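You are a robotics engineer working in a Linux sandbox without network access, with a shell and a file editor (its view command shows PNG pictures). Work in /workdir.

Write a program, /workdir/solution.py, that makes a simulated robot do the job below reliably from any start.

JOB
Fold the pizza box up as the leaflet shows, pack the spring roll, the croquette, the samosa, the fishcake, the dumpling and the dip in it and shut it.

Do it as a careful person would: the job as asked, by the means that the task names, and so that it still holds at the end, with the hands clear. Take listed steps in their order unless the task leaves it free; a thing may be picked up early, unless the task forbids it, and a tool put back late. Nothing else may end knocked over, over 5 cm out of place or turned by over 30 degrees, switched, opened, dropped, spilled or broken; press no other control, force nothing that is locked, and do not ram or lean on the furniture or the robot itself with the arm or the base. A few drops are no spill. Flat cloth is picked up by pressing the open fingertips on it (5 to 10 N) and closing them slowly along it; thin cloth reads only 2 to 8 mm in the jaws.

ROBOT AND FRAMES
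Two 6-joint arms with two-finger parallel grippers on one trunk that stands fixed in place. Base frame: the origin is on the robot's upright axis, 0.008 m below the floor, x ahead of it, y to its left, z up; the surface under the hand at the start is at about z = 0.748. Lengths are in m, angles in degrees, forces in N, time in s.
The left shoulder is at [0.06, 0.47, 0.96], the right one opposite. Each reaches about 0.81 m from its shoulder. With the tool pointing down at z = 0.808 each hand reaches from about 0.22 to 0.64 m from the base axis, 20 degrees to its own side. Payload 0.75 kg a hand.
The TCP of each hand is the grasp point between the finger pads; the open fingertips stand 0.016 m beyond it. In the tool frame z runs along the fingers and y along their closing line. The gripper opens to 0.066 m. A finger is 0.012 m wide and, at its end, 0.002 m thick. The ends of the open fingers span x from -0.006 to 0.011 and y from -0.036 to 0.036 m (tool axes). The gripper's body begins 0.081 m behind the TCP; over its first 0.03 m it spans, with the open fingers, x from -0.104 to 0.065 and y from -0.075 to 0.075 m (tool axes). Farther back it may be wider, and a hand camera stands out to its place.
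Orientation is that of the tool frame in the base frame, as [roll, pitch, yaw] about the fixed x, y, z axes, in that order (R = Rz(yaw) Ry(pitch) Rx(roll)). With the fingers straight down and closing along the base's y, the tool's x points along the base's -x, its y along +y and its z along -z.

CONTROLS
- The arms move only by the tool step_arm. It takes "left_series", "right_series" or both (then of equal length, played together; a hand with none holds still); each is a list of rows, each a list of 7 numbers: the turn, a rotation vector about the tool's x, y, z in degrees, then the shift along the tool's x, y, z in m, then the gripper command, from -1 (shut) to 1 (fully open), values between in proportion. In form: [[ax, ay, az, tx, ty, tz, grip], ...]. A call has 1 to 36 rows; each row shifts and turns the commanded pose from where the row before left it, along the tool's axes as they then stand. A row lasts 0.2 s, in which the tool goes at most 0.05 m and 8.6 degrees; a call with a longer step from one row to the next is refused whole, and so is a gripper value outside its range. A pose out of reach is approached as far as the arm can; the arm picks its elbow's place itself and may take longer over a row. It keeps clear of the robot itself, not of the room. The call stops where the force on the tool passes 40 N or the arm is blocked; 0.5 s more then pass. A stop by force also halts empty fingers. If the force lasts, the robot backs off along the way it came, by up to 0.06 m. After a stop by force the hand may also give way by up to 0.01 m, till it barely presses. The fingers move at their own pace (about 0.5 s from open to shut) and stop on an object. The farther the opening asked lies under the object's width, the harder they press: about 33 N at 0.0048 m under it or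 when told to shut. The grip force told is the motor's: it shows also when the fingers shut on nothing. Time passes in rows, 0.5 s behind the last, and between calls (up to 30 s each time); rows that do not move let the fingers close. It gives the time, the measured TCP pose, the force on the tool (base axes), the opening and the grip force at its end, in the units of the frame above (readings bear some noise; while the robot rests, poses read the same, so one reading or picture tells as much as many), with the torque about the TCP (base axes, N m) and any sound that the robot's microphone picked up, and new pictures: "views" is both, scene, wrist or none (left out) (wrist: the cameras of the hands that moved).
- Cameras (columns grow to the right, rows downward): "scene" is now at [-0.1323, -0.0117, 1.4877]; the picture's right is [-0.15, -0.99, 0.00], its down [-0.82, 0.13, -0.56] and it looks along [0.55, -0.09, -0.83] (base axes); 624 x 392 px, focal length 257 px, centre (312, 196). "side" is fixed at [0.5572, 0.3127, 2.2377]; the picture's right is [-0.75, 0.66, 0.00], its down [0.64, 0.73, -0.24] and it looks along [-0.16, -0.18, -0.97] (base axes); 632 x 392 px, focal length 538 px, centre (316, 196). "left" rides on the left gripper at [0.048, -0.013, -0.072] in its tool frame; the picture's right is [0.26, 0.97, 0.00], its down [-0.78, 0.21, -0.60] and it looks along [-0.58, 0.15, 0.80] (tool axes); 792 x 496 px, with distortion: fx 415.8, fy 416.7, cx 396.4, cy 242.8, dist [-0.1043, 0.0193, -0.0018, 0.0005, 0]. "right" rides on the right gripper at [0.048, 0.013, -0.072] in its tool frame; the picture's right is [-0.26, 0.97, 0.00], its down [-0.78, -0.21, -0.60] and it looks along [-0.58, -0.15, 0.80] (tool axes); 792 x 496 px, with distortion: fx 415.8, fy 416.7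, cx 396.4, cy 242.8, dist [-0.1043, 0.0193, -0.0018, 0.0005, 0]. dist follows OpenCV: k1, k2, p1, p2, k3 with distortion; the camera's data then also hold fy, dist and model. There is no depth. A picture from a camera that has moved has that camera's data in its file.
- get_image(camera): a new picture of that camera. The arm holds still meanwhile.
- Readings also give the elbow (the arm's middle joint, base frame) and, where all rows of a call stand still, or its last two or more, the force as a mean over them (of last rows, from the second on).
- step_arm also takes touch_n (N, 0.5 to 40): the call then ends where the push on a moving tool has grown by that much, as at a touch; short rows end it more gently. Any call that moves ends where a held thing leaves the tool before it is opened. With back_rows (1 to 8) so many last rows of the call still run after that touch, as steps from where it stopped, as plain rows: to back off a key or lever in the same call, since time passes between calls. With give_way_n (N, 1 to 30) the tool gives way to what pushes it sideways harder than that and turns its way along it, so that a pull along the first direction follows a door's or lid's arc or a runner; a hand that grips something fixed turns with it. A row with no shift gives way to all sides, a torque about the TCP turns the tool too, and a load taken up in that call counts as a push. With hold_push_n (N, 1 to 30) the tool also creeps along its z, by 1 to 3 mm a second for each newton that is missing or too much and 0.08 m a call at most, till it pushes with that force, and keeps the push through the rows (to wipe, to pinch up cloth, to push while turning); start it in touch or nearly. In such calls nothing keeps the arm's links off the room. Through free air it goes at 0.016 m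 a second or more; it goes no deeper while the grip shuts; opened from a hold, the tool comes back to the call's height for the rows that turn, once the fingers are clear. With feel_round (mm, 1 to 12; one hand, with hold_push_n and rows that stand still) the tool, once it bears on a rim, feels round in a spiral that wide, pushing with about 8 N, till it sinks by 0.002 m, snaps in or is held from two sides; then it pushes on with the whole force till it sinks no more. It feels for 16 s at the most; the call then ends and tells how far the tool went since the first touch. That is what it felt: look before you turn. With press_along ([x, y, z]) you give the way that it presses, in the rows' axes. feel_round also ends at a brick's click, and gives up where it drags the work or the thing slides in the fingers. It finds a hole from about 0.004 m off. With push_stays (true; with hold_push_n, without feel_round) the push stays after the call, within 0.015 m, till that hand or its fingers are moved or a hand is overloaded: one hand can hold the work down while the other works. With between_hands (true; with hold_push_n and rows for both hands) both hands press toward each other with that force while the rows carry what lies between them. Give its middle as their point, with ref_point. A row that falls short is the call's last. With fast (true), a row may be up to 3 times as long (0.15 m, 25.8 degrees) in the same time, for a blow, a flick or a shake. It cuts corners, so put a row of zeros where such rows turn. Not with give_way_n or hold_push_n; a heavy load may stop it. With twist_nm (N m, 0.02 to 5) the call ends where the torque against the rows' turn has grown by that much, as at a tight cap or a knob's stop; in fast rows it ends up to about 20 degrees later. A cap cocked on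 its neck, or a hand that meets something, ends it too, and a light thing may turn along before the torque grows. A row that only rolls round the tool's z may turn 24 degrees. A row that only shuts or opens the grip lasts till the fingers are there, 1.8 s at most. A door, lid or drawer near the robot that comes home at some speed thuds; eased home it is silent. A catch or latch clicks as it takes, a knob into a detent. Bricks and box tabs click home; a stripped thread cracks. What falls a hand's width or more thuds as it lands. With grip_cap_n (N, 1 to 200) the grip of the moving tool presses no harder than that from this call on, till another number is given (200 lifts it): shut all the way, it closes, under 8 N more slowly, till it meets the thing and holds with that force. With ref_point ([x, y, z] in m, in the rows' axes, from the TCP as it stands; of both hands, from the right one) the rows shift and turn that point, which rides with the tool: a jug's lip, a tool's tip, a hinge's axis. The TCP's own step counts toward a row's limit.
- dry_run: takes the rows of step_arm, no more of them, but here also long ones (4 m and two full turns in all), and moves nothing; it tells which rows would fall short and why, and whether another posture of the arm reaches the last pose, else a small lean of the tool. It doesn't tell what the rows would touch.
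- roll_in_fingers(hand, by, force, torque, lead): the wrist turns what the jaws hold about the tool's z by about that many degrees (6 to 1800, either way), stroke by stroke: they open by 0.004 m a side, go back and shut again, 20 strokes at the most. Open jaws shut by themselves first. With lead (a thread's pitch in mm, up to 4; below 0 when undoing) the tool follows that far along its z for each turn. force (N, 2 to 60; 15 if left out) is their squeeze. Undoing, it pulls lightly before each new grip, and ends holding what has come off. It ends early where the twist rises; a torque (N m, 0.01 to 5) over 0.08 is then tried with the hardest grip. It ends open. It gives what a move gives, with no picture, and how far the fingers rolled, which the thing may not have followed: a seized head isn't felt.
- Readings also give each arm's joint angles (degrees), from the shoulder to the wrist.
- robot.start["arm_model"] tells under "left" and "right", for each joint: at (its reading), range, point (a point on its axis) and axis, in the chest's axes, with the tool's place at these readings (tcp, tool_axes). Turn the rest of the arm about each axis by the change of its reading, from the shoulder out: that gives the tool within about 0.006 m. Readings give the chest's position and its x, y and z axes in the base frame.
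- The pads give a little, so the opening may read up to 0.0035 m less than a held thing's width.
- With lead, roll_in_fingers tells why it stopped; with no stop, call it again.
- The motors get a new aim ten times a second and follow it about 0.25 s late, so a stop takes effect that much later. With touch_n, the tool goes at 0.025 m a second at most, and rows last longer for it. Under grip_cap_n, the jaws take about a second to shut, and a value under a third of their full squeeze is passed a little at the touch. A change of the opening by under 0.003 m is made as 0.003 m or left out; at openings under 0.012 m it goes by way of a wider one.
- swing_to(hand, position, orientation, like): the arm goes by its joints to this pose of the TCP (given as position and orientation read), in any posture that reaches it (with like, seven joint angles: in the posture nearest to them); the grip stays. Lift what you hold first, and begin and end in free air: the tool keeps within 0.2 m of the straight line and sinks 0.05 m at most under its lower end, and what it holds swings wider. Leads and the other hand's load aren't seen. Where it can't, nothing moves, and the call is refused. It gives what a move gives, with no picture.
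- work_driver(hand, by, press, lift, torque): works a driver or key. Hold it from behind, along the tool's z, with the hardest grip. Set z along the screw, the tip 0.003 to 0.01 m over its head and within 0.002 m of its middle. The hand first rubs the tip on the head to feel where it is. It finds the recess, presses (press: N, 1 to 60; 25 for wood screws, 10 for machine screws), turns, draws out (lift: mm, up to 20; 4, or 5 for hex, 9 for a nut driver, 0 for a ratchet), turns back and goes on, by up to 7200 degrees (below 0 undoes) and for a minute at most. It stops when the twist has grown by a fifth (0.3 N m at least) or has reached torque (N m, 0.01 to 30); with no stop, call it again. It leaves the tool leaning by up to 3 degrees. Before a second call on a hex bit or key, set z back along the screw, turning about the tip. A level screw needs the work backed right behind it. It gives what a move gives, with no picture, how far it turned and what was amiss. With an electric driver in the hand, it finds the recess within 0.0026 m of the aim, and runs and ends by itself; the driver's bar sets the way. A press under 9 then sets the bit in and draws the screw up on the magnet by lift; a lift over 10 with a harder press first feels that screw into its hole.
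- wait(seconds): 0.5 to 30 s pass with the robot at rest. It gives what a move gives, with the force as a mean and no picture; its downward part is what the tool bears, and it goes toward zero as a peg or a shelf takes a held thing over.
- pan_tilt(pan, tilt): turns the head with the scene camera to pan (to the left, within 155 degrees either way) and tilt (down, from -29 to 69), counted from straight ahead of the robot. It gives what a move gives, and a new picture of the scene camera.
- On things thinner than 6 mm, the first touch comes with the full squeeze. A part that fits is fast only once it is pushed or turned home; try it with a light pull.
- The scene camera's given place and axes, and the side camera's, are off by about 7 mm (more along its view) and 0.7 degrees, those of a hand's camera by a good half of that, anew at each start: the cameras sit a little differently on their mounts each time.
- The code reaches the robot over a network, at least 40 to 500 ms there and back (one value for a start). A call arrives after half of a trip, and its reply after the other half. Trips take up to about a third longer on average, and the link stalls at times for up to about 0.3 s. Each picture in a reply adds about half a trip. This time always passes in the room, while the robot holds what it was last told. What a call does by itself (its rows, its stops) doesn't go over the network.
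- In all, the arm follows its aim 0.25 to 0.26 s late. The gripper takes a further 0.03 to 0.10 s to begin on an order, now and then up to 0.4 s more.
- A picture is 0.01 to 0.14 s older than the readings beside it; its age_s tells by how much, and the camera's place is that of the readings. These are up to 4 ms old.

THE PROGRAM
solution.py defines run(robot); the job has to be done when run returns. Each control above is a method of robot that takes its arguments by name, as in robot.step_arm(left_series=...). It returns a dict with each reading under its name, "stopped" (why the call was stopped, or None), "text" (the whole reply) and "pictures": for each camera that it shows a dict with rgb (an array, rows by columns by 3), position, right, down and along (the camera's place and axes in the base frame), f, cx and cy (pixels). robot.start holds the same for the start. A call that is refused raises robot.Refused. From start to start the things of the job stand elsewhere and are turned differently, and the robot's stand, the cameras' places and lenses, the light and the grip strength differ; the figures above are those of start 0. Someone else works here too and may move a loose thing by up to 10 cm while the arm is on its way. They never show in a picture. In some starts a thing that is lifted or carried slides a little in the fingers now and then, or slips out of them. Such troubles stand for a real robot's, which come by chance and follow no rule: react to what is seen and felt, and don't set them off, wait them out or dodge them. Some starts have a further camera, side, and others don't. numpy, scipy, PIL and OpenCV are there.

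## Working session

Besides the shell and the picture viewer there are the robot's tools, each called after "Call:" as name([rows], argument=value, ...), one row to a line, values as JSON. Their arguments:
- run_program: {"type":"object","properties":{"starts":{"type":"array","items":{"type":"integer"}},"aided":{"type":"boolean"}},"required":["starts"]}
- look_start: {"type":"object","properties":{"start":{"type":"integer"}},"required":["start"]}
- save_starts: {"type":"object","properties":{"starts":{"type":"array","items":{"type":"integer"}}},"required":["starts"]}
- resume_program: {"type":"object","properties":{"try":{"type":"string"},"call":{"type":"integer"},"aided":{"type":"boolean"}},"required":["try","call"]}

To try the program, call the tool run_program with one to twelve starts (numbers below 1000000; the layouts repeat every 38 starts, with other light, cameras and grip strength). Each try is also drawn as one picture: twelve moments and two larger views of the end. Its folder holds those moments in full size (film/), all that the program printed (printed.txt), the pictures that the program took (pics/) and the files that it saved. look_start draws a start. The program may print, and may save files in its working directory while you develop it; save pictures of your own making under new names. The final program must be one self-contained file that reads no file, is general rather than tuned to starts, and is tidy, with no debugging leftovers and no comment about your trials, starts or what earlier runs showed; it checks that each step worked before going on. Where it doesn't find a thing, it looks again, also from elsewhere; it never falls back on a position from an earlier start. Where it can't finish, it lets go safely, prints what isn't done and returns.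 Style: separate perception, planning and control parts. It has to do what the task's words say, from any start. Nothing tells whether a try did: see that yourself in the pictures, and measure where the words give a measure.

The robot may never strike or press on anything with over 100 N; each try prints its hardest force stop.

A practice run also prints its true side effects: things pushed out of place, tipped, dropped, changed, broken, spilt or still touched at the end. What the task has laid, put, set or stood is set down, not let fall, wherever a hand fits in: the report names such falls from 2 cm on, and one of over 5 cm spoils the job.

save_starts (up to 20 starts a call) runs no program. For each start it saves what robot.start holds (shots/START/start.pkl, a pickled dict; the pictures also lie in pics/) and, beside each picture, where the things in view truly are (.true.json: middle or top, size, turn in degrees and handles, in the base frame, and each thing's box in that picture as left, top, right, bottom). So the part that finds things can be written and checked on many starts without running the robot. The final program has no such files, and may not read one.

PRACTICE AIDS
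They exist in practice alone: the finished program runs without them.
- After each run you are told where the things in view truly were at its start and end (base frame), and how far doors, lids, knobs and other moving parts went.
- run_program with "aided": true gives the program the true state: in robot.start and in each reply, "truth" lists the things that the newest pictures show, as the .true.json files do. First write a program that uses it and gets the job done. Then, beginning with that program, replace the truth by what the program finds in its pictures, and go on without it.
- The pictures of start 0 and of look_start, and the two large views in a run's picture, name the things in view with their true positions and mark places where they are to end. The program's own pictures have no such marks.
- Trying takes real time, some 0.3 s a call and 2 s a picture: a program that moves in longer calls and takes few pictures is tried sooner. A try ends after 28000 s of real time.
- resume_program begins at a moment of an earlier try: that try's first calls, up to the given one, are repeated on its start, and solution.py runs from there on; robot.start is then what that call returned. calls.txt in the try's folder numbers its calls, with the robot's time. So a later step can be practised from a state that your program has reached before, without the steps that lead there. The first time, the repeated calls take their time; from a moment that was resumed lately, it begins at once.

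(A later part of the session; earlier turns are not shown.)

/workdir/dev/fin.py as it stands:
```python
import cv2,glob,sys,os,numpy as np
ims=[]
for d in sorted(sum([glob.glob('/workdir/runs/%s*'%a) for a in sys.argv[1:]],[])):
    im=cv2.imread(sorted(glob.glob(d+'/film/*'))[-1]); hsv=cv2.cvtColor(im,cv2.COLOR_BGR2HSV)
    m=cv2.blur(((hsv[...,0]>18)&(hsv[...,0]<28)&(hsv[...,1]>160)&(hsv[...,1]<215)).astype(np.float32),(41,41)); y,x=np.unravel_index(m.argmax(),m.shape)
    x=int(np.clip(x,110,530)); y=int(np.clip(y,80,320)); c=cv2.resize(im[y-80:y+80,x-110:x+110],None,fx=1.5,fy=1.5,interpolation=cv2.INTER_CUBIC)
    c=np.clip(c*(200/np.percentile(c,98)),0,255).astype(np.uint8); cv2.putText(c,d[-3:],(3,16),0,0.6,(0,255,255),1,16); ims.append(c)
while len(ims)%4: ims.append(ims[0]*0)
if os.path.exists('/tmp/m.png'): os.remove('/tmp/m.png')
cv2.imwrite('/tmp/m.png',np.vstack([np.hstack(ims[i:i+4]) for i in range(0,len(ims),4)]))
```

```bash
cd /workdir && sed -n 300,575p src/d_plan.py; cat src/d_zshove.py
```

```text
def tuck_key(lid, lean, gap, reach=0.172):
    """One fingertip lies on the lid, at that angle, near its edge; the other hangs over the edge, before the flap."""
    return *lid_point(90, lid, reach), lean, -gap / 2


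@cache
def closing_task(wall=30, lid=5, flap=75):
    """The left hand pushes the lid over from behind while the right one stops the box and then tucks the flap in."""
    pushes = back_wall_ways(wall, lid, flap, [0], [(*key, -FULL_GAP / 2) for key in LID_PUSH])
    tucks = [tuck_key(*key) for key in (*FLAP_TUCK, LID_HOME)]
    return list(product(pushes, poke_ways("right", [0], (0, 180), BOX_STOP + tucks, 0.0)))


@cache
def lid_press_task():
    return [(way,) for way in poke_ways("right", [0], (0, 180), [tuck_key(*FLAP_TUCK[0]), tuck_key(*LID_HOME)], FULL_GAP)]


@cache
def reach_task(slot):
    """The right hand, which can get at the foods, gets to a place in the box."""
    poses = [flat_pose(*slot, [0.08, 0.01], yaw) @ turn(-Y, 25) @ DOWN for yaw in (60, 90, 120)]
    return [(Way("right", None, keys, 0.05),) for keys in poses]


def folds_left(box):
    """The folding tasks that the box still needs, in their order."""
    needs = [(task(name), name, angle) for name in SIDES
             for task, angle in ((ear_lift_task, 7), (pry_task, STANDING), (side_fold_task, 68))]
    needs += [(ear_task(name), name, 60) for name in EARS]
    needs += [(front_task(), "front wall", 70), (back_wall_task(), "lid", 15)]
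    needs += [(wing_task(name), name, 60) for name in WINGS] + [(flap_task(), "lid flap", 60)]
    return [task for task, name, angle in needs if box.angles[name] < angle]


# ===========================================================================
# Planning: choosing ways, places for the box and routes for the arms
# ===========================================================================

def joint_margin(q):
    return np.minimum(q - JOINT_LOW, JOINT_HIGH - q).min(-1)


def joint_line(start, goal):
    return np.linspace(start, goal, int(np.max(abs(goal - start) / (3.5, 3.5, 5, 6, 6, 6))) + 2)[1:]


def between_arms(balls, other_balls):
    spans = cdist(balls.reshape(-1, 3), other_balls).reshape(*balls.shape[:-1], len(other_balls))
    return ((spans - BALL_RADII).min(-1) - BALL_RADII).min(-1)


EASILY, BARELY = 0.12, -0.15  # merits that will do: as a rule, and where there is no better place


class Planner:
    """Rates poses by their ease: 1 with room to spare, 0 at the limit of the joints or of the free space."""

    def __init__(self, world, calibration):
        self.world, self.calibration = world, calibration

    def things(self):
        """What stands on the table besides the box, each with the distance to keep from it."""
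        world = self.world
        return [(LEAFLET.at(world.leaflet), 0.015), (BOARD.at(world.board), 0.004)] + [
            (FOOD_SOLIDS[name].at(frame), 0.006) for name, frame in world.foods.items()]

    @staticmethod
    def clearance(balls, things):
        """How much room an arm has to spare; its upper arm may come near the robot's body."""
        lower = len(BALL_RADII) - len(LINK_SHARES)
        spare = [(solid.distance(balls) - BALL_RADII).min(-1) - margin for solid, margin in things]
        spare += [(solid.distance(balls) - BALL_RADII)[..., :lower].min(-1) - 0.016 for solid in ROBOT_BODY]
        return np.min(spare, axis=0)

    def ease(self, side, poses, gap, things):
        q = joints_for(side, poses)
        balls = arm_balls(side, q, gap)
        lowest = (balls[..., 2] - BALL_RADII)[..., 2 * len(FINGER_BALLS):].min(-1)
        room = np.minimum(self.clearance(balls, things), lowest - np.minimum(self.world.table_height, poses[..., 2, 3]))
        return np.minimum(np.minimum(joint_margin(q - self.calibration.offsets[side]) / 10, 1), room / 0.02)

    def on_map(self, layer, points):
        return map_coordinates(self.world.table_map[layer], np.moveaxis(TABLE_GRID.cells(points), -1, 0), order=1, cval=-1)

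    def card_room(self, points):
        """How far the card is from touching something."""
        solids = [*ROBOT_BODY, LEAFLET.at(self.world.leaflet), BOARD.at(self.world.board @ shift(z=0.02))]
        return np.min([solid.distance(points).min(-1) for solid in solids], axis=0)

    def shove_ease(self, shove, frames):
        """Want of room beyond the box speaks against a place, but does not rule it out."""
        corners = sweep_of(self.world.box.placed(SAME), "floor", [0])
        room = self.card_room(apply(frames, corners[corners[:, 0] > HALF_WIDTH] + shove * X))
        return np.maximum((room - 0.004) / 0.015, 0.9 * BARELY)

    def way_ease(self, way, frames):
        poses = pressed(way.side, frames[:, None] @ way.keys, way.bearing)
        q = joints_for(way.side, poses)
        # The wrist must not come straight between two key poses either.
        least_bend = np.minimum(q[:, 1:, 4], q[:, :-1, 4]) * np.cos(np.radians(np.diff(q[..., 3]) / 2))
        margins = np.hstack([joint_margin(q - self.calibration.offsets[way.side]), least_bend - JOINT_LOW[4]])
        ease = np.minimum(margins.min(1) / 10, 1)
        ease[abs(np.diff(q, axis=1)).max((1, 2)) > 170] = -1
        able = ease > BARELY
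        if able.any():
            poses = poses[able]
            limits = [self.ease(way.side, poses, way.gap, self.things()).min(1)]
            limits += list((self.on_map(0, apply(frames[able], way.footing)).T - 0.006) / 0.02)
            if len(way.sweep):
                limits.append((self.card_room(apply(frames[able], way.sweep)) - 0.004) / 0.015)
            ease[able] = np.min(limits, axis=0)
        return ease

    def rate(self, task, frames):
        """The merit of each option with the box at each frame; it is negative where the option can't be done."""
        ways = set().union(*task)
        shove = max(way.shove for way in ways)
        most = self.shove_ease(shove, frames) if shove else 1
        eases = {way: np.minimum(self.way_ease(way, frames), most) for way in ways}
        return np.array([np.min([eases[way] for way in option], axis=0) * (1 - sum(way.cost for way in option))
                         for option in task])

    def choose(self, task, held=None, least=EASILY):
        """The best option with the box where it is, if possible one that keeps the held way; None without any."""
        merits = self.rate(task, self.world.box.frame[None])[:, 0]
        best = np.argmax(merits + [held in option and merit > 0.2 for option, merit in zip(task, merits)])
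        return task[best] if merits[best] > least else None

    def most_lean(self, way, inside):
        """How far a prying hand can lean; the wrist's roll has to allow somewhat more."""
        leans = np.arange(24, 44, 2)
        poses = pressed(way.side, way.pose(self.world.box, inside, 0, leans, 0.056))
        rolls = np.unwrap(joints_for(way.side, poses)[:, 5], period=360)
        able = (self.ease(way.side, poses[:-2], FULL_GAP, self.things()) > 0) & (abs(rolls[2:]) < 178)
        return max(leans[:-2][able], default=22)

    def sides_in_order(self):
        """The side that is begun or easier to get at comes first; the far one if the blank has to be moved anyway."""
        def readiness(name):
            merits = [self.rate(task(name), box.frame[None]).max() for task in (ear_lift_task, pry_task)]
            has_place = len(self.good_places([ear_lift_task(name)], 0.0125, BARELY, False)) > 0
            return box.angles[name] // 7 + max(min(merits), (EASILY + 0.01 * (name == "far side")) * has_place)

        box = self.world.box
        return sorted(SIDES, key=readiness, reverse=True)

    def box_room(self, frames):
        """How much room the box has to spare at each frame, both to other things and on the table."""
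        box = self.world.box.placed(SAME)
        rim = np.flatnonzero(RIM_PARTS < len(PANELS))[::4]
        outline = np.vstack([moved(box.frames[RIM_PARTS[rim]], RIM_POINTS[rim]), sweep_of(box, "floor", [0])])
        outline = apply(frames, outline[(abs(outline[:, 0]) > 0.09) | (abs(outline[:, 1]) > 0.1)])
        floor = apply(frames, at_height(0.8 * PANELS["floor"].outline, 0))
        return np.min([self.card_room(outline) - 0.012, self.on_map(1, outline).min(-1) - 0.012,
                       self.on_map(0, floor).min(-1), self.on_map(0, moved(frames, box.centre_of_mass)) - 0.05], axis=0)

    def place_scores(self, tasks, frames, least):
        """A place has to serve the first task, and is the better the more of the following ones it serves too."""
        room, scores = self.box_room(frames), 0
        merit = np.where(room > 0, 0.5 + room / 0.02, 0.1 + room / 0.04)
        for rank, task in enumerate(tasks):
            able = merit > least
            if able.any():
                merit[able] = np.minimum(merit[able], self.rate(task, frames[able]).max(0))
            scores += np.where(merit > least, np.minimum(merit, 0.7) * (1 if rank else 3), 0 if rank else -np.inf)
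        return scores

    def good_places(self, tasks, spacing, least, may_turn):
        """Steps in x, y and yaw to places for the tasks, the best and nearest first."""
        now = self.world.box.frame
        yaws = np.arange(-64, 49, spacing * 640) if may_turn else yaw_of(now)
        x, y, yaw = np.reshape(np.meshgrid(np.arange(0.25, 0.6, spacing), np.arange(-0.1, 0.5, 0.0125), yaws), (3, -1))
        frames = flat_pose(x, y, now[2, 3], yaw)
        steps = np.column_stack([x - now[0, 3], y - now[1, 3], yaw - yaw_of(now)])
        scores = -2 * np.hypot(steps[:, 0], steps[:, 1]) - abs(steps[:, 2]) / 200
        scores += np.concatenate([self.place_scores(tasks, frames[i:i + 1000], least) for i in range(0, len(frames), 1000)])
        return steps[np.argsort(-scores)[:min(np.isfinite(scores).sum(), 100)]]

    def box_paths(self, steps, may_turn):
        """The box's frames on ways by one of the steps that keep it off other things: plain ways first, then winding ones."""
        def frames(dx, dy, turned):
            return shift(dx, dy) @ self.world.box.frame @ turn(Z, turned)

        def winding(bends, step):
            waves = np.sin(np.pi * np.outer((1, 2, 3), even))
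            return frames(*step[:, None] * even + np.diag([0.01, 0.01, 2 * may_turn]) @ bends.reshape(3, 3) @ waves)

        def strain(bends, step):
            return np.r_[np.minimum(self.box_room(winding(bends, step)) - 0.002, 0) / 0.0003, bends]

        even = np.linspace(0, 1, 11)
        early, late = np.minimum(2 * even, 1), np.maximum(2 * even - 1, 0)
        for step, timing in product(steps, [(even, even, even), *product((late, early), (early, late), (even, early, late))]):
            path = frames(*step[:, None] * timing)
            room = self.box_room(path)
            if room.min() > min(room[0], room[-1], -0.002) - 0.002:
                yield path
        for step in steps[:10]:
            path = winding(least_squares(strain, np.zeros(9), args=[step], max_nfev=15).x, step)
            if self.box_room(path).min() > -0.007:
                dbg('winding path') #DBG
                yield path

    def find_move(self, tasks):
        """The way to move the box to a good place for the tasks, or else part of the way there, and its frames as it goes."""
        best_way, best_path = None, self.world.box.frame[None]
        for (spacing, least), ways in product([(0.0125, EASILY), (0.00625, BARELY)], moving_ways(self.world.box)):
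            may_turn = ways != slide_ways()
            for path in self.box_paths(self.good_places(tasks, spacing, least + 0.1, may_turn), may_turn):
                merits = np.minimum.accumulate(self.rate([(way,) for way in ways], path), axis=1)
                reached = np.sum(merits.max(0) > least)
                if reached > len(best_path):
                    best_way, best_path = ways[merits[:, reached - 1].argmax()], path[:reached]
                if reached == len(path):
                    return best_way, best_path
        return best_way, best_path

    def route(self, side, start, goal, gap, other_balls):
        """Joint angles from start to goal that keep the arm clear of everything."""
        table = Solid(np.array([[0, 0, 1, -self.world.table_height]]))
        things = [(solid, 0) for solid in [table, *self.world.box.solids, *[solid for solid, _ in self.things()]]]

        def room(q):
            balls = arm_balls(side, q, gap)
            return np.minimum(self.clearance(balls, things), between_arms(balls, other_balls))

        if room(joint_line(start, goal)).min() > 0.03:
            return joint_line(start, goal)
        ends = np.array([start, goal])
        hands, least_room = forward(side, ends), min(0.004, *room(ends)) - 0.003
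        away = shift(*0.1 * unit((place(hands) - place(self.world.box.frame)) * (1, 1, 0)).T)
        raised = [*shift(z=[0.03, 0.07, 0.12, 0.2, 0.3])[:, None] @ hands, *shift(z=[0.02, 0.2])[:, None] @ away @ hands,
                  hands @ shift(z=-0.07)]
        raised = joints_for(side, np.concatenate(raised))
        drawn_in = [np.r_[q[0], bend, q[3:]] for q in ends for bend in ((-20, 90), (-10, 60), (-25, 120))]
        nodes = np.vstack([ends, raised[joint_margin(raised) > 0], drawn_in])
        costs = np.zeros((len(nodes), len(nodes)))
        for i, j in combinations(range(len(nodes)), 2):
            rooms = room(joint_line(nodes[i], nodes[j]))
            if rooms.min() > least_room:
                costs[i, j] = np.sum(1 + (np.maximum(0.04 - rooms, 0) / 0.012) ** 4)
        _, toward_goal = shortest_path(costs, directed=False, indices=1, return_predecessors=True)
        if toward_goal[0] < 0:
            raise Setback(f"the {side} arm has no free route")
        path, node = [], 0
        while node != 1:
            path += list(joint_line(nodes[node], nodes[toward_goal[node]]))
            node = toward_goal[node]
        return path

    def rest_pose(self, side):
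        poses = rest_poses(side, place(self.world.box.frame))
        things = self.things() + [(solid, 0.01) for solid in self.world.box.solids]
        return poses[np.minimum(self.ease(side, poses, FULL_GAP, things), 0.5).argmax()]

    def viewpoints(self, side, other_balls, targets, distance, tilts):
        """Joint angles at which a hand's camera looks at one of the targets from free space."""
        heading, tilt = np.reshape(np.meshgrid(np.arange(0, 360, 30), tilts), (2, -1))
        poses = np.concatenate([viewpoint(target, heading, tilt, distance) for target in targets])
        things = self.things() + [(solid, 0.02) for solid in self.world.box.solids]
        q = joints_for(side, poses)
        return q[(self.ease(side, poses, FULL_GAP, things) > 0.9) & (between_arms(arm_balls(side, q, FULL_GAP), other_balls) > 0.04)]


def most_varied(stances, taken, count):
    """Picks joint angles that differ as much as can be from those taken and from each other."""
    picked = []
    while len(picked) < min(count, len(stances)):
        weights = np.array([1.5, 1.5, 1, 1.5, 1.5, 0.5])
        picked.append(stances[cdist(stances * weights, (taken + picked) * weights).min(1).argmax()])
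    return picked


# ===========================================================================
# Planning: getting the board out of the way and back
# ===========================================================================

IN_PLACE = 0.04  # how far from where it first lay the board may be left
Shove = namedtuple("Shove", "side poses goal")  # hand poses down behind the board, along and up again; the board's last frame


def shoves(planner, distances):
    """Ways to shove the board by an edge with both open fingers, the shortest first.

    The hand heads for the board's middle, squarely or a little askew, so that the board does not turn.
    """
    board, things = planner.world.board, planner.things() + [(solid, 0) for solid in planner.world.box.solids]
    for distance, skew, heading in product(distances, (0, -0.3, 0.3), range(0, 360, 90)):
        axis, half = board @ turn(Z, heading), (BOARD_OUTLINE @ turn(Z, heading)[:2, 0]).max()
        goal = shift(*axis[:3, :2] @ (distance, skew * distance)) @ board
        along = np.array([-0.02, -0.02, distance - 0.005, distance - 0.02, distance - 0.02]) - half
        keys = axis @ shift(along, skew * along, [0.075, 0.003, 0.003, 0.008, 0.075])
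        options = [(side, keys @ turn(Y, lean) @ turn(Z, roll) @ DOWN)
                   for lean, side, roll in product((0, -15, 15, -30, 30, -45), HANDS, (0, 180))]
        eases = [min(*planner.ease(side, poses[:2], FULL_GAP, things), *planner.ease(side, poses[2:], FULL_GAP, things[:1]), 0.3)
                 * (np.ptp(joints_for(side, poses), axis=0).max() < 90) for side, poses in options]
        if max(eases) > 0 and board_room(planner, goal) > 0:
            yield Shove(*options[np.argmax(eases)], goal)


def board_room(planner, frame):
    """How much room the board has to spare at a frame; a corner may overhang the table a little."""
    rim = apply(frame, rim_of(BOARD_OUTLINE, 0.01)[0])
    solids = [*planner.world.box.solids, *ROBOT_BODY, LEAFLET.at(planner.world.leaflet)]
    return min(planner.on_map(0, rim).min() + 0.025, *[solid.distance(rim).min() for solid in solids]) - 0.008


def leaves_workplace(planner, board, least):
    """Whether the board at a frame leaves places where both hands get at the box, to roll the front over and to shut it."""
    world = copy(planner.world)
    world.update_board(board)
    for box, task in (TRAY.folded(dict.fromkeys(FRONT, 0)), front_task()), (lid_at(TRAY, 30, 5), closing_task()):
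        world.box = box.placed(world.box.frame)
        if not len(Planner(world, planner.calibration).good_places([task], 0.0125, least, True)):
            return False
    return True


def shove_aside(planner):
    """The least shove of the board that makes room for the work; None if there is room, or if no shove helps.

    Less room will do where that spares the shove back.
    """
    def helps(shove):
        foods = apply(shove.goal @ inverse(world.board), [place(frame) for frame in (world.board, *world.foods.values())])
        in_reach = cdist(foods, list(SHOULDER.values())).min(1).max() < 0.72
        return in_reach and leaves_workplace(planner, shove.goal, 0.25 * (world.astray(shove.goal) > IN_PLACE))

    world = planner.world
    if leaves_workplace(planner, world.board, 0):
        return None
    return next(filter(helps, shoves(planner, (0.03, 0.08, 0.12, 0.16, 0.2))), None)


def shove_back(planner):
    """The shove that brings the board nearest to where it first lay; None if none gets near."""
    world = planner.world
    options = [shove for shove in shoves(planner, np.arange(0.015, 0.25, 0.005))
               if world.astray(shove.goal) < max(IN_PLACE - 0.003, 0.25 * world.astray(world.board))]
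    return min(options, key=lambda shove: world.astray(shove.goal), default=None)


def clearing_move(planner):
    """The way to slide the shut box by its lid out of the board's way back, or most of that way, and its frames as it goes."""
    world, ways = planner.world, slide_ways((0,), 0, WALL_HEIGHT)
    steps = np.array(sorted(product(*[np.arange(-0.3, 0.3, 0.005)] * 2, [0]), key=np.linalg.norm))
    frames = shift(*steps.T) @ world.box.frame
    rims = apply(frames, rim_of(PANELS["floor"].outline, 0.01)[0])
    for short_by, overhang in (0, 0), (IN_PLACE - 0.008, 0.03):
        track = [frame for frame in between(world.board, world.board_home, 0.003, 10) if world.astray(frame) >= short_by]
        rooms = [BOARD.at(frame).distance(rims).min(1) - 0.012 for frame in track]
        rooms += [planner.box_room(frames) + 0.004, planner.on_map(0, rims).min(1) + overhang]
        for path in planner.box_paths(steps[np.min(rooms, axis=0) > 0][:100], False):
            merits = planner.rate([(way,) for way in ways], path).min(1)
            if merits.max() > 0:
                return ways[merits.argmax()], path
    raise Setback("the box can't be got out of the board's way")
```

```bash
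cd /workdir && cat src/f_bench.py src/k_board.py src/y_run.py
```

```text
# ===========================================================================
# Control: looking, travelling, holding and moving the box
# ===========================================================================

class Bench:
    """The robot at the table, with what it knows of the things there."""

    def __init__(self, robot):
        self.rig = Rig(robot)
        self.arms = self.rig.arms
        self.world = self.planner = None
        self.held = None  # the way in which a hand now holds the box still
        self.seen_at = None  # the readings at the last look
        self.doubt = {}  # for the creases that were worked since that look, the ranges in which their angles lie
        self.surveys = 0

    @property
    def box(self):
        return self.world.box

    def expect(self, angles):
        self.world.box = self.box.folded(angles)

    def survey(self):
        """Finds the things from high up, then calibrates arms and cameras on close views of them."""
        views = self.high_views()
        fingers = {side: match_fingers([view for view in views if view.camera == side]) for side in HANDS}
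        for view in views:
            view.hidden = view.robot_mask()
        learn_table_colour(views)
        world = find_things(views, TABLE_GUESS, 0.15)  # till they are calibrated, the views agree only roughly
        learn_table_colour(views, world)
        world = calibrate(views, fingers, world, (40, 30, 20, 10))
        world = calibrate(views, fingers, find_things(views, world.table_height), (15, 10, 6))
        for name in "board", "leaflet":
            dbg('share',name,'%.2f'%outline_share(views, world, name),'%.2f'%SCORES[name]) #DBG
            if outline_share(views, world, name) < 0.45:
                raise Setback(f"the {name} was not seen clearly")
        self.adopt(world)
        self.adopt(calibrate(views + self.close_views(), fingers, self.world, (30, 15, 8, 5)))
        learn_table_colour(views, self.world)
        self.world.table_map = map_table(views, self.world)
        self.world.foods = find_foods([view for view in views if view.camera != "left"], FOODS, place(self.world.board),
                                      0.16, self.world.table_height + BOARD_HEIGHT)
        surveyed = self.box.frame
        self.look(self.arms["left"])
        if not is_near(surveyed, self.box.frame, 0.012, 4):
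            raise Setback("the blank does not lie where it was first seen")

    def high_views(self):
        """Views over the whole table, each time from somewhat other places."""
        views = []
        for side in reversed(HANDS):
            arm = self.arms[side]
            self.rig.calibration.offsets[side] = np.zeros(6)
            for q in joints_for(side, survey_poses(side, self.surveys)):
                arm.follow(joint_line(arm.joints, q), gap=FULL_GAP)
                views += self.rig.views([side])
        self.surveys += 1
        return views + self.rig.views(["scene"])

    def close_views(self):
        views = []
        targets = [place(self.world.board), *apply(self.box.frame, [(x, y, 0) for x in (-0.07, 0.07) for y in (-0.13, 0.15)])]
        for side, arm in self.arms.items():
            stances = self.viewpoints(arm, targets[side == "left":], 0.22)
            for q in sorted(most_varied(stances, [arm.joints], 5), key=lambda q: -q[5] * SIGN[side]):
                self.travel(arm, forward(side, q))
                views += self.rig.views([side])
            self.rest(arm)
        return views

    def adopt(self, world):
        self.world, self.planner = world, Planner(world, self.rig.calibration)

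    def viewpoints(self, arm, targets, distance, tilts=(-15, 5, 25)):
        return self.planner.viewpoints(arm.side, self.arms[OTHER[arm.side]].balls, targets, distance, tilts)

    def travel(self, arm, pose, gap=None):
        route = self.planner.route(arm.side, arm.joints, joints_for(arm.side, pose), max(arm.gap, gap or 0),
                                   self.arms[OTHER[arm.side]].balls)
        arm.follow(route, gap=gap)
        arm.take_bearings()

    def rest(self, arm):
        pose = self.planner.rest_pose(arm.side)
        if np.linalg.norm(place(pose) - place(arm.aim)) > 0.005:
            self.travel(arm, pose, FULL_GAP)

    def rest_arms(self):
        for arm in self.arms.values() if self.world else ():
            self.rest(arm)

    def look(self, arm, roam=True):
        """Finds the box anew, and the angles of the creases in doubt; if need be, the arm looks from elsewhere."""
        views, stances = self.rig.views([arm.side, OTHER[arm.side], "scene"]), [arm.joints]
        while True:
            try:
                self.world.update_box(track_box(views, self.world, self.doubt))
                self.seen_at, self.doubt = self.rig.reply, {}
                return
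            except Setback:
                targets = [place(self.box.crease(name, 0)) for name in self.doubt] or [place(self.box.frame)]
                fresh = most_varied(self.viewpoints(arm, targets, 0.28), stances, 1)
                if not roam or not fresh or len(stances) > 3:
                    raise
            stances += fresh
            self.travel(arm, forward(arm.side, stances[-1]), FULL_GAP)
            views = self.rig.views([arm.side, "scene"]) + [view for view in views if view.camera in HANDS]

    def glance(self, arm):
        """Finds the box's place anew, if that can be done from where the hands are."""
        with suppress(Setback):
            self.world.update_box(track_box(self.rig.views([arm.side, "scene"]), self.world, {}))

    def stand_back(self, arm):
        """Rests the arms and looks. Rough angles from the head camera first let them find their way round the box."""
        self.world.box = search_angles(self.rig.views(["scene"]), self.box, self.doubt)
        self.rest(arm)
        if self.held is None:
            self.rest_arms()
        self.look(arm)

    def let_go(self):
        """Both hands stop pushing, open a little and draw back from whatever they touch; the one that holds goes last."""
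        for arm in sorted(self.arms.values(), key=lambda arm: arm.force.any()):
            with suppress(Setback):
                arm.let_go(arm.gap + 0.02 * (arm.gap > EMPTY_GAP))
                if self.world and place(arm.aim)[2] < self.world.table_height + 0.27:
                    arm.back_off(0.03)
                    arm.back_off(0.04)
        self.held = None

    def hover(self, way):
        """Brings a hand to the start of a way and looks from there; tells whether the box was where it was expected."""
        arm, expected = self.arms[way.side], self.box.frame @ way.keys[0]
        if self.seen_at is not self.rig.reply or not is_near(arm.aim, expected):
            self.travel(arm, expected, way.gap)
            self.look(arm)
            if not is_near(self.box.frame @ way.keys[0], expected):
                return False
            if not is_near(arm.aim, expected):
                self.travel(arm, expected, way.gap)
        return True

    def get_ready(self, task):
        """Brings the box to where the task can be done and the hands to their starts; gives the option chosen."""
        least = EASILY
        for _ in range(6):
            option = self.planner.choose(task, self.held, least)
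            if option is None:
                self.move_box([task, *folds_left(self.box)])
                least = BARELY
                continue
            work, hold = option[0], next((way for way in option if way.press), None)
            if hold is not self.held:
                self.release_hold()
            if hold is None:
                self.rest(self.arms[OTHER[work.side]])
            if (hold is self.held or self.take_hold(hold)) and self.hover(work):
                return option
        raise Setback("the box could not be brought to a place where the hands can work on it")

    def take_hold(self, way):
        arm = self.arms[way.side]
        self.rest(self.arms[OTHER[way.side]])
        if not self.hover(way):
            return False
        start, pose = self.box.frame @ way.keys[:2]
        arm.move(start, pose @ shift(z=-0.008), gap=way.gap)
        arm.settle(0.002)
        arm.move(pose, metres=0.004)
        if way.gap < FULL_GAP:
            arm.shut(FULL_SQUEEZE)
        arm.press(-way.press * Z)
        self.held = way
        return True

    def release_hold(self):
        if self.held:
            way, self.held = self.held, None
            arm = self.arms[way.side]
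            arm.let_go(way.gap)
            arm.move(arm.aim @ inverse(way.keys[1]) @ way.keys[0])

    def slip_under(self, arm, path, hinge, degrees):
        """The holding hand tips the box about a line across it, so that the other one gets under an edge that lay flat."""
        holder, axis = self.arms[self.held.side], self.box.frame @ shift(y=hinge)
        level = holder.aim
        arm.move(shift(z=0.008) @ path[0], gap=0, squeeze=10)
        arm.settle()
        holder.stay(2, push=0)
        holder.move(*[axis @ turn(X, degrees) @ inverse(axis) @ level] * 3, metres=0.005, degrees=1.5)
        snap(holder.side,'scene') #DBG
        arm.move(*path, metres=0.005)
        snap(arm.side,'scene') #DBG
        holder.move(level, metres=0.005, degrees=1.5)
        holder.press(-self.held.press * Z)

    def grip_side(self, way, radius):
        """Grips a side from above; where it leans out, the closing jaws stand it up."""
        arm, name = self.arms[way.side], way.pose.args[0]
        outward = self.box.crease(name, self.box.angles[name])[:3, 0] * (1, 1, 0) * (WALL_HEIGHT + radius) / 2
        above, astride = shift(*outward) @ way.pose(self.box, 90, radius, [0.075 - radius, 0])
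        arm.move(above, above, gap=0.04 + np.linalg.norm(outward))
        arm.move(astride)
        arm.settle(0.002)
        arm.move(way.pose(self.box, 90, radius), metres=0.005, gap=0, squeeze=15)
        arm.grip_card()

    def move_box(self, tasks):
        """Brings the box to a place that suits the tasks."""
        self.release_hold()
        self.lead_box(*self.planner.find_move(tasks))

    def lead_box(self, way, path):
        """Slides the box through the frames of a path, holding it by a side or pressing on it with open fingers."""
        if is_near(path[0], path[-1], 0.006, 2):
            return
        sides = standing_sides(self.box) if way.gap < FULL_GAP else []
        arm = self.arms[way.side]
        self.rest(self.arms[OTHER[way.side]])
        if not self.hover(way):
            return
        self.doubt = {name: (20, 100) for name in sides if self.box.angles["front wall"] < 70}
        if sides:
            self.grip_side(way, 0.025)
        else:
            arm.move(way.pose(self.box, 0.012), gap=way.gap)
            arm.move(way.pose(self.box, CARD / 2), metres=0.004)
            arm.press(-6 * Z)
        grip = inverse(self.box.frame) @ arm.aim
        arm.move(*path[1:] @ grip, metres=0.01, degrees=2.5)
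        self.world.update_box(self.box.placed(path[-1]))
        if sides:
            arm.settle(0.002)
        arm.let_go(max(arm.gap, 0.03))
        arm.move(path[-1] @ way.keys[0])
        self.look(arm)


# ===========================================================================
# Control: making room on a cramped table, and tidying up
# ===========================================================================

def shove_board(bench, shove):
    """Shoves the board and then finds it anew."""
    world, arm = bench.world, bench.arms[shove.side]
    above, behind, end, *away = shove.poses
    bench.rest(bench.arms[OTHER[shove.side]])
    bench.travel(arm, above, FULL_GAP)
    arm.move(shift(z=0.008) @ behind)
    arm.settle()
    arm.move(behind, end, end, metres=0.006)
    dbg('shove',shove.side,mm(place(behind)),'->',mm(place(end)),'lag',mm(place(arm.hand)-place(end)),'goal',mm(place(shove.goal)),round(yaw_of(shove.goal))) #DBG
    arm.move(*away)
    world.update_board(shove.goal)
    bench.rest(bench.arms["left"])
    arm, views = bench.arms["right"], bench.rig.views(["scene"])
    for q in most_varied(bench.viewpoints(arm, [place(world.board)], 0.33, (-15, 5, 25, 40)), [arm.joints], 2):
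        bench.travel(arm, forward(arm.side, q), FULL_GAP)
        views += bench.rig.views([arm.side])
    world.update_board(find_board(views, world.table_height, yaw_of(world.board)))
    dbg('board',mm(place(world.board)),round(yaw_of(world.board)),'%.2f'%SCORES['board'],len(views),'astray',mm(world.astray(world.board))) #DBG


def make_room(bench):
    """Where the board leaves the hands no place to work on the box, it is shoved aside for the while."""
    for _ in range(3):
        shove = shove_aside(bench.planner)
        if shove is None:
            return
        shove_board(bench, shove)


def put_board_back(bench):
    world = bench.world
    for _ in attempts(lambda: world.astray(world.board) < IN_PLACE, "the board does not get back", 5):
        if shove := shove_back(bench.planner):
            shove_board(bench, shove)
        else:
            bench.lead_box(*clearing_move(bench.planner))


# ===========================================================================
# Control: the whole job
# ===========================================================================

STEPS = [("find the things", Bench.survey), ("see that there is room to work", make_room),
         ("fold the sides up", fold_sides), ("fold the ears in", fold_ears), ("roll the front wall over", fold_front),
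         ("raise the back wall", raise_back_wall), ("fold the wings in", fold_wings), ("fold the lid flap in", fold_flap),
         ("bring the box to the board", bring_box_near), *[(f"pack the {name}", partial(pack, name=name)) for name in FOODS],
         ("shut the box", shut_box), ("see that the board is in its place", put_board_back)]


def see_through(bench, text, step):
    """Does a step; after a setback the hands let go, look again and try anew. Tells whether the step got done."""
    for looker in None, *HANDS * 4:
        try:
            if step is Bench.survey:
                bench.rest_arms()
            elif looker:
                bench.stand_back(bench.arms[looker])
            step(bench)
            return True
        except (Setback, ValueError) as setback:
            print(f"Trying to {text}: {setback}")
            exc(setback) #DBG
            bench.let_go()
    return False


def run(robot):
    bench = Bench(robot)
    steps = list(STEPS)
    while steps and see_through(bench, *steps[0]):
        steps.pop(0)
    with suppress(Setback):
        bench.rest_arms()
    print("Not done: " + "; ".join(text for text, _ in steps) if steps else "The box is folded, packed and shut.")
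```

```bash
cd /workdir && rm -f /tmp/m.png; python dev/fin.py 107; grep -c FAIL /tmp/mc_all.txt; grep -c SHOVE /tmp/mc_all.txt; grep -c '#' /tmp/mc_all.txt; cat dev/ims.py; cat dev/cl.py
```

```text
0
0
92
exec(open('/workdir/dev/lib.py').read())
# ims.py RUN scale cols call[:x0,y0,x1,y1]...
d=rundir(sys.argv[1]); sc=float(sys.argv[2]); ims=[]; labels=[]
for a in sys.argv[4:]:
    n,_,crop=a.partition(':')
    for f in sorted(glob.glob(d+'/c%04d_*.jpg'%int(n))):
        im=cv2.imread(f)
        if crop: x0,y0,x1,y1=map(int,crop.split(',')); im=im[y0:y1,x0:x1]
        k=min(792*sc/im.shape[1],496*sc/im.shape[0]); ims.append(cv2.resize(im,None,fx=k,fy=k,interpolation=cv2.INTER_AREA if k<1 else cv2.INTER_CUBIC)); labels.append(os.path.basename(f)[1:-4])
if os.path.exists('/tmp/m.png'): os.remove('/tmp/m.png')
sheet(ims,int(sys.argv[3]),labels=labels)
exec(open('/workdir/dev/lib.py').read())
d=rundir(sys.argv[1]); L=pickle.load(open(d+'/log.pkl','rb')); cal,w,looks=load(d+'/looks.pkl'); n0=load(d+'/ck_end.pkl')[0]-len(L)+1; a,b=int(sys.argv[2]),int(sys.argv[3])
for i in range(a,min(b+1,n0+len(L))):
    n,k,r=L[i-n0]
    if n!='step_arm': continue
    F=([l['result'][0] for l in looks if l['n']<=i and l['result']] or [w.box.frame])[-1]
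    for h in HANDS:
        if h+'_series' in k:
            R=np.array(k[h+'_series']); q=read_joints(r,h); H=inverse(F)@forward(h,q+cal.offsets[h]); g=r[h+'_finger_gap']; T=apply(H,[(0,g/2,0),(0,-g/2,0)])*1e3
            print(i,h[0],len(R),'%.0f,%.0f,%.1f|%.0f,%.0f,%.1f'%tuple(T.ravel()),'F%d,%d,%d'%tuple(r[h+'_wrist_force']),'g%.1f/%.0f f%.0f'%(g*1e3,(R[-1,6]+1)*33,r[h+'_finger_force']),*(q.round().astype(int) if i==a or len(sys.argv)>4 else ()),(r['stopped'] or '')[:40])
```

View /tmp/m.png

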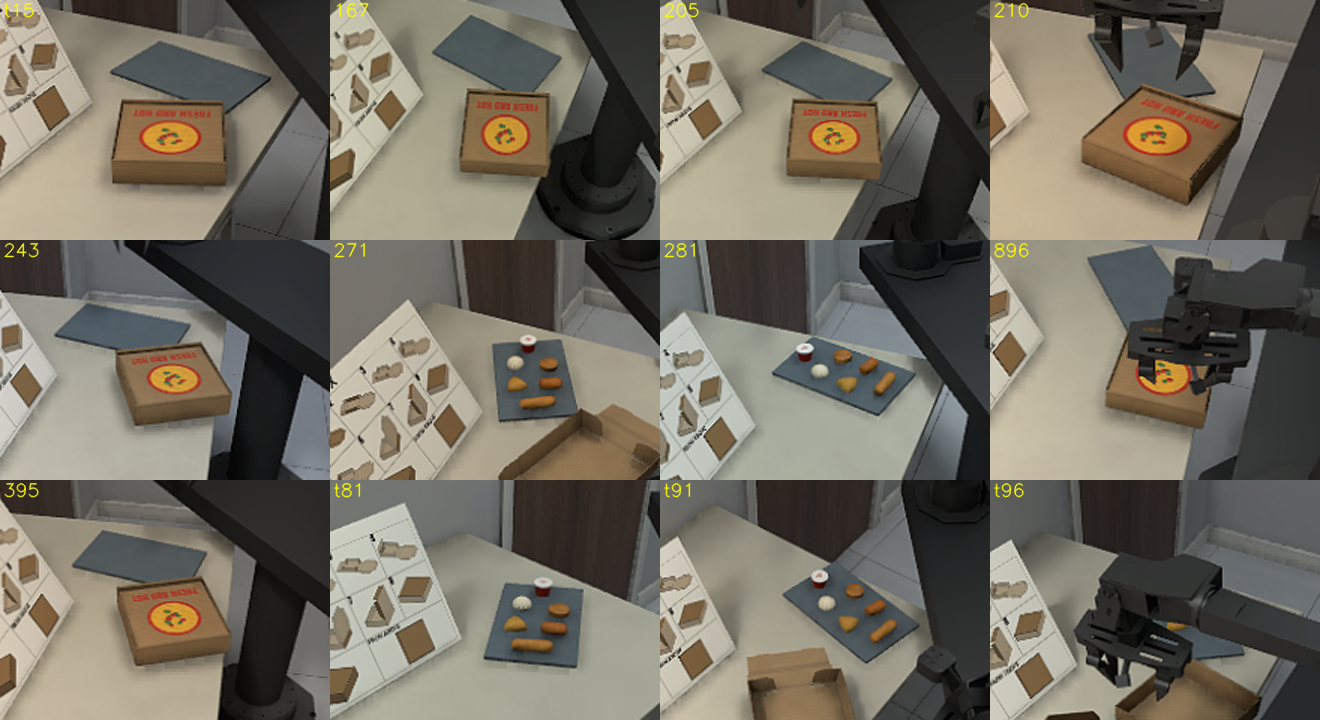

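```bash
cd /workdir && awk '/^\[4[2-6][0-9]\]/' runs/107_start281/out.txt | cut -c1-260 | head -60; python dev/cl.py 107_281 425 455 q
```

```text
[427] look 25 box 527 215 y49.5 fs=84
[427] CK 2 t=779 real=1045
[427] MOVE l[ns,0,0,-1] to 513 262 -40
[432] look 26 box 528 212 y49.8
[450] look 27 FAIL the box was not seen clearly box 513 262 y-40.0 ns=83 fs=84
[451] HEARD thud, thud
[455] look 28 FAIL the box was not seen clearly box 513 262 y-40.0 ns=83 fs=84
[459] look 29 FAIL the box was not seen clearly box 513 262 y-40.0 ns=83 fs=84
[463] look 30 FAIL the box was not seen clearly box 513 262 y-40.0 ns=83 fs=84
[463] EXC [('fold_ears', 2363), ('get_ready', 2150), ('move_box', 2212), ('lead_box', 2237), ('look', 2097), ('track_box', 979)] Setback('the box was not seen clearly')
428 l 7 -80,-3,80.4|-125,-3,78.7 F8,-6,-1 g44.8/45 f0 -41 42 69 1 68 -1 
433 l 2 -84,0,72.8|-128,0,72.7 F-5,4,0 g44.8/45 f0 -40 43 68 -1 68 0 
434 l 3 -83,2,23.0|-128,2,23.1 F0,0,2 g44.8/45 f0 -40 47 70 -1 62 0 
435 l 1 -83,3,24.7|-128,3,24.8 F6,-4,-3 g44.8/45 f0 -40 47 71 -1 61 0 
436 l 1 -83,0,25.9|-128,0,25.7 F-5,5,1 g44.8/45 f0 -40 47 71 -1 61 0 
437 l 1 -86,-1,25.8|-115,-1,25.8 F-1,2,1 g29.3/0 f0 -40 47 70 -1 61 1 
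438 l 4 -98,-2,25.8|-100,-2,25.8 F0,0,3 g1.9/0 f33 -40 47 70 -1 61 0 
439 l 33 -6,135,25.5|-9,145,25.7 F-2,-2,-1 g10.3/0 f33 -26 28 108 -3 44 85 
440 l 7 28,148,25.4|26,164,25.8 F-4,-1,1 g16.0/0 f33 -20 27 109 -3 44 103 
441 l 1 29,144,25.0|27,162,25.3 F-21,6,15 g18.2/0 f33 -20 27 109 -3 44 106 
442 l 1 29,143,25.1|28,162,25.5 F-20,8,19 g19.0/0 f33 -20 27 109 -3 44 106 
443 l 1 28,141,25.3|27,160,25.5 F-20,8,17 g19.8/0 f34 -21 27 109 -2 44 106 
444 l 1 29,138,25.2|27,159,25.4 F-23,11,20 g20.5/0 f33 -21 27 109 -2 43 106 
445 l 3 26,116,25.6|29,148,24.7 F-7,5,5 g31.9/30 f5 -23 28 108 1 41 110 
446 l 3 25,118,82.2|28,151,80.3 F5,-1,-2 g32.3/30 f6 -22 20 108 0 47 112 
451 l 33 -4,70,132.7|-3,6,116.1 F-7,5,0 g66.1/66 f0 -33 44 58 9 90 -83 
452 l 11 -50,39,139.7|10,10,142.3 F-8,5,-1 g66.1/66 f0 -36 52 41 13 105 -149 
```

```bash
cd /workdir && awk '/^\[4[5-8][0-9]\]/' runs/107_start81/out.txt | cut -c1-260 | head -60; python dev/cl.py 107_81 452 478 q; ls runs/107_start81 | grep -E "c04[5-8]"; ls runs/107_start281 | grep -E "c04[2-5]"
```

```text
[454] look 27 box 570 264 y52.9 fs=85
[454] CK 2 t=816 real=1052
[454] winding path
[454] MOVE l[ns,0,0,-1] to 538 262 -56
[459] look 28 box 570 261 y53.2
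[466] far lag 31 [-0.  2. 13.]
[467] STOPPED stopped in row 1 (left hand): the arm was blocked; the commanded pose is now the measured one
[467] EXC [('fold_ears', 2363), ('get_ready', 2150), ('move_box', 2212), ('lead_box', 2234), ('settle', 1965), ('stay', 1937), ('follow', 1892)] Setback('the left arm was stopped in row 1 (left hand): the arm was blocked; the commanded pose is now the measured
[474] HEARD thud, thud
[478] look 29 FAIL the box was not seen clearly box 538 262 y-56.0 ns=100 fs=96
[482] look 30 FAIL the box was not seen clearly box 538 262 y-56.0 ns=100 fs=96
[487] look 31 FAIL the box was not seen clearly box 538 262 y-56.0 ns=100 fs=96
455 l 8 -84,1,73.6|-129,2,71.9 F-7,4,0 g44.8/45 f0 -34 45 66 2 72 5 
460 l 2 -80,-2,77.2|-125,-2,77.0 F-6,4,0 g44.8/45 f0 -32 46 64 0 72 5 
461 l 3 -80,-1,29.1|-125,-1,29.1 F1,0,2 g44.8/45 f0 -32 50 66 0 66 5 
462 l 1 -83,0,23.4|-128,0,23.4 F-7,4,1 g44.8/45 f0 -33 51 66 0 66 5 
463 l 1 -86,-0,23.7|-115,-0,23.8 F-7,3,0 g28.9/0 f0 -32 51 66 0 66 5 
464 l 4 -98,-1,23.9|-100,-1,23.8 F-5,3,1 g1.7/0 f34 -32 51 66 0 66 6 
465 l 33 8,123,24.0|5,130,24.1 F1,-1,-1 g7.2/0 f33 -17 34 99 -1 50 92 
466 l 16 39,131,23.6|41,151,23.8 F-7,8,8 g20.3/0 f33 -11 34 99 -2 51 124 
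467 l 1 42,134,24.5|43,153,24.8 F-1,1,1 g19.6/0 f33 -11 34 99 -2 51 123 stopped in row 1 (left hand): the arm wa
468 l 3 37,120,25.1|42,159,25.6 F-4,0,1 g39.5/40 f1 -12 34 99 -1 51 124 
469 l 2 38,119,56.4|43,158,56.7 F0,0,-3 g39.5/40 f1 -12 30 98 -1 55 124 
470 l 3 38,118,95.7|43,157,96.1 F0,0,-3 g39.5/40 f1 -12 26 96 -1 61 124 
471 r 3 -727,-157,307.7|-714,-221,307.2 F0,0,0 g65.9/66 f0 -20 -32 127 35 82 -88 
474 l 18 1,327,303.6|-64,326,303.3 F3,0,1 g65.5/66 f0 0 -35 125 -11 77 39 
c0452_left.jpg
c0453_right.jpg
c0454_scene.jpg
c0457_left.jpg
c0458_right.jpg
c0459_scene.jpg
c0473_scene.jpg
c0476_left.jpg
c0477_right.jpg
c0478_scene.jpg
c0481_left.jpg
c0482_scene.jpg
c0486_left.jpg
c0487_scene.jpg
c0425_left.jpg
c0426_right.jpg
c0427_scene.jpg
c0430_left.jpg
c0431_right.jpg
c0432_scene.jpg
c0448_left.jpg
c0449_right.jpg
c0450_scene.jpg
c0454_left.jpg
c0455_scene.jpg
c0458_left.jpg
c0459_scene.jpg
```

```bash
cd /workdir && rm -f /tmp/m.png; python dev/ims.py 107_281 0.62 3 430 431 432 448 449 450
```

```text
(no output)
```

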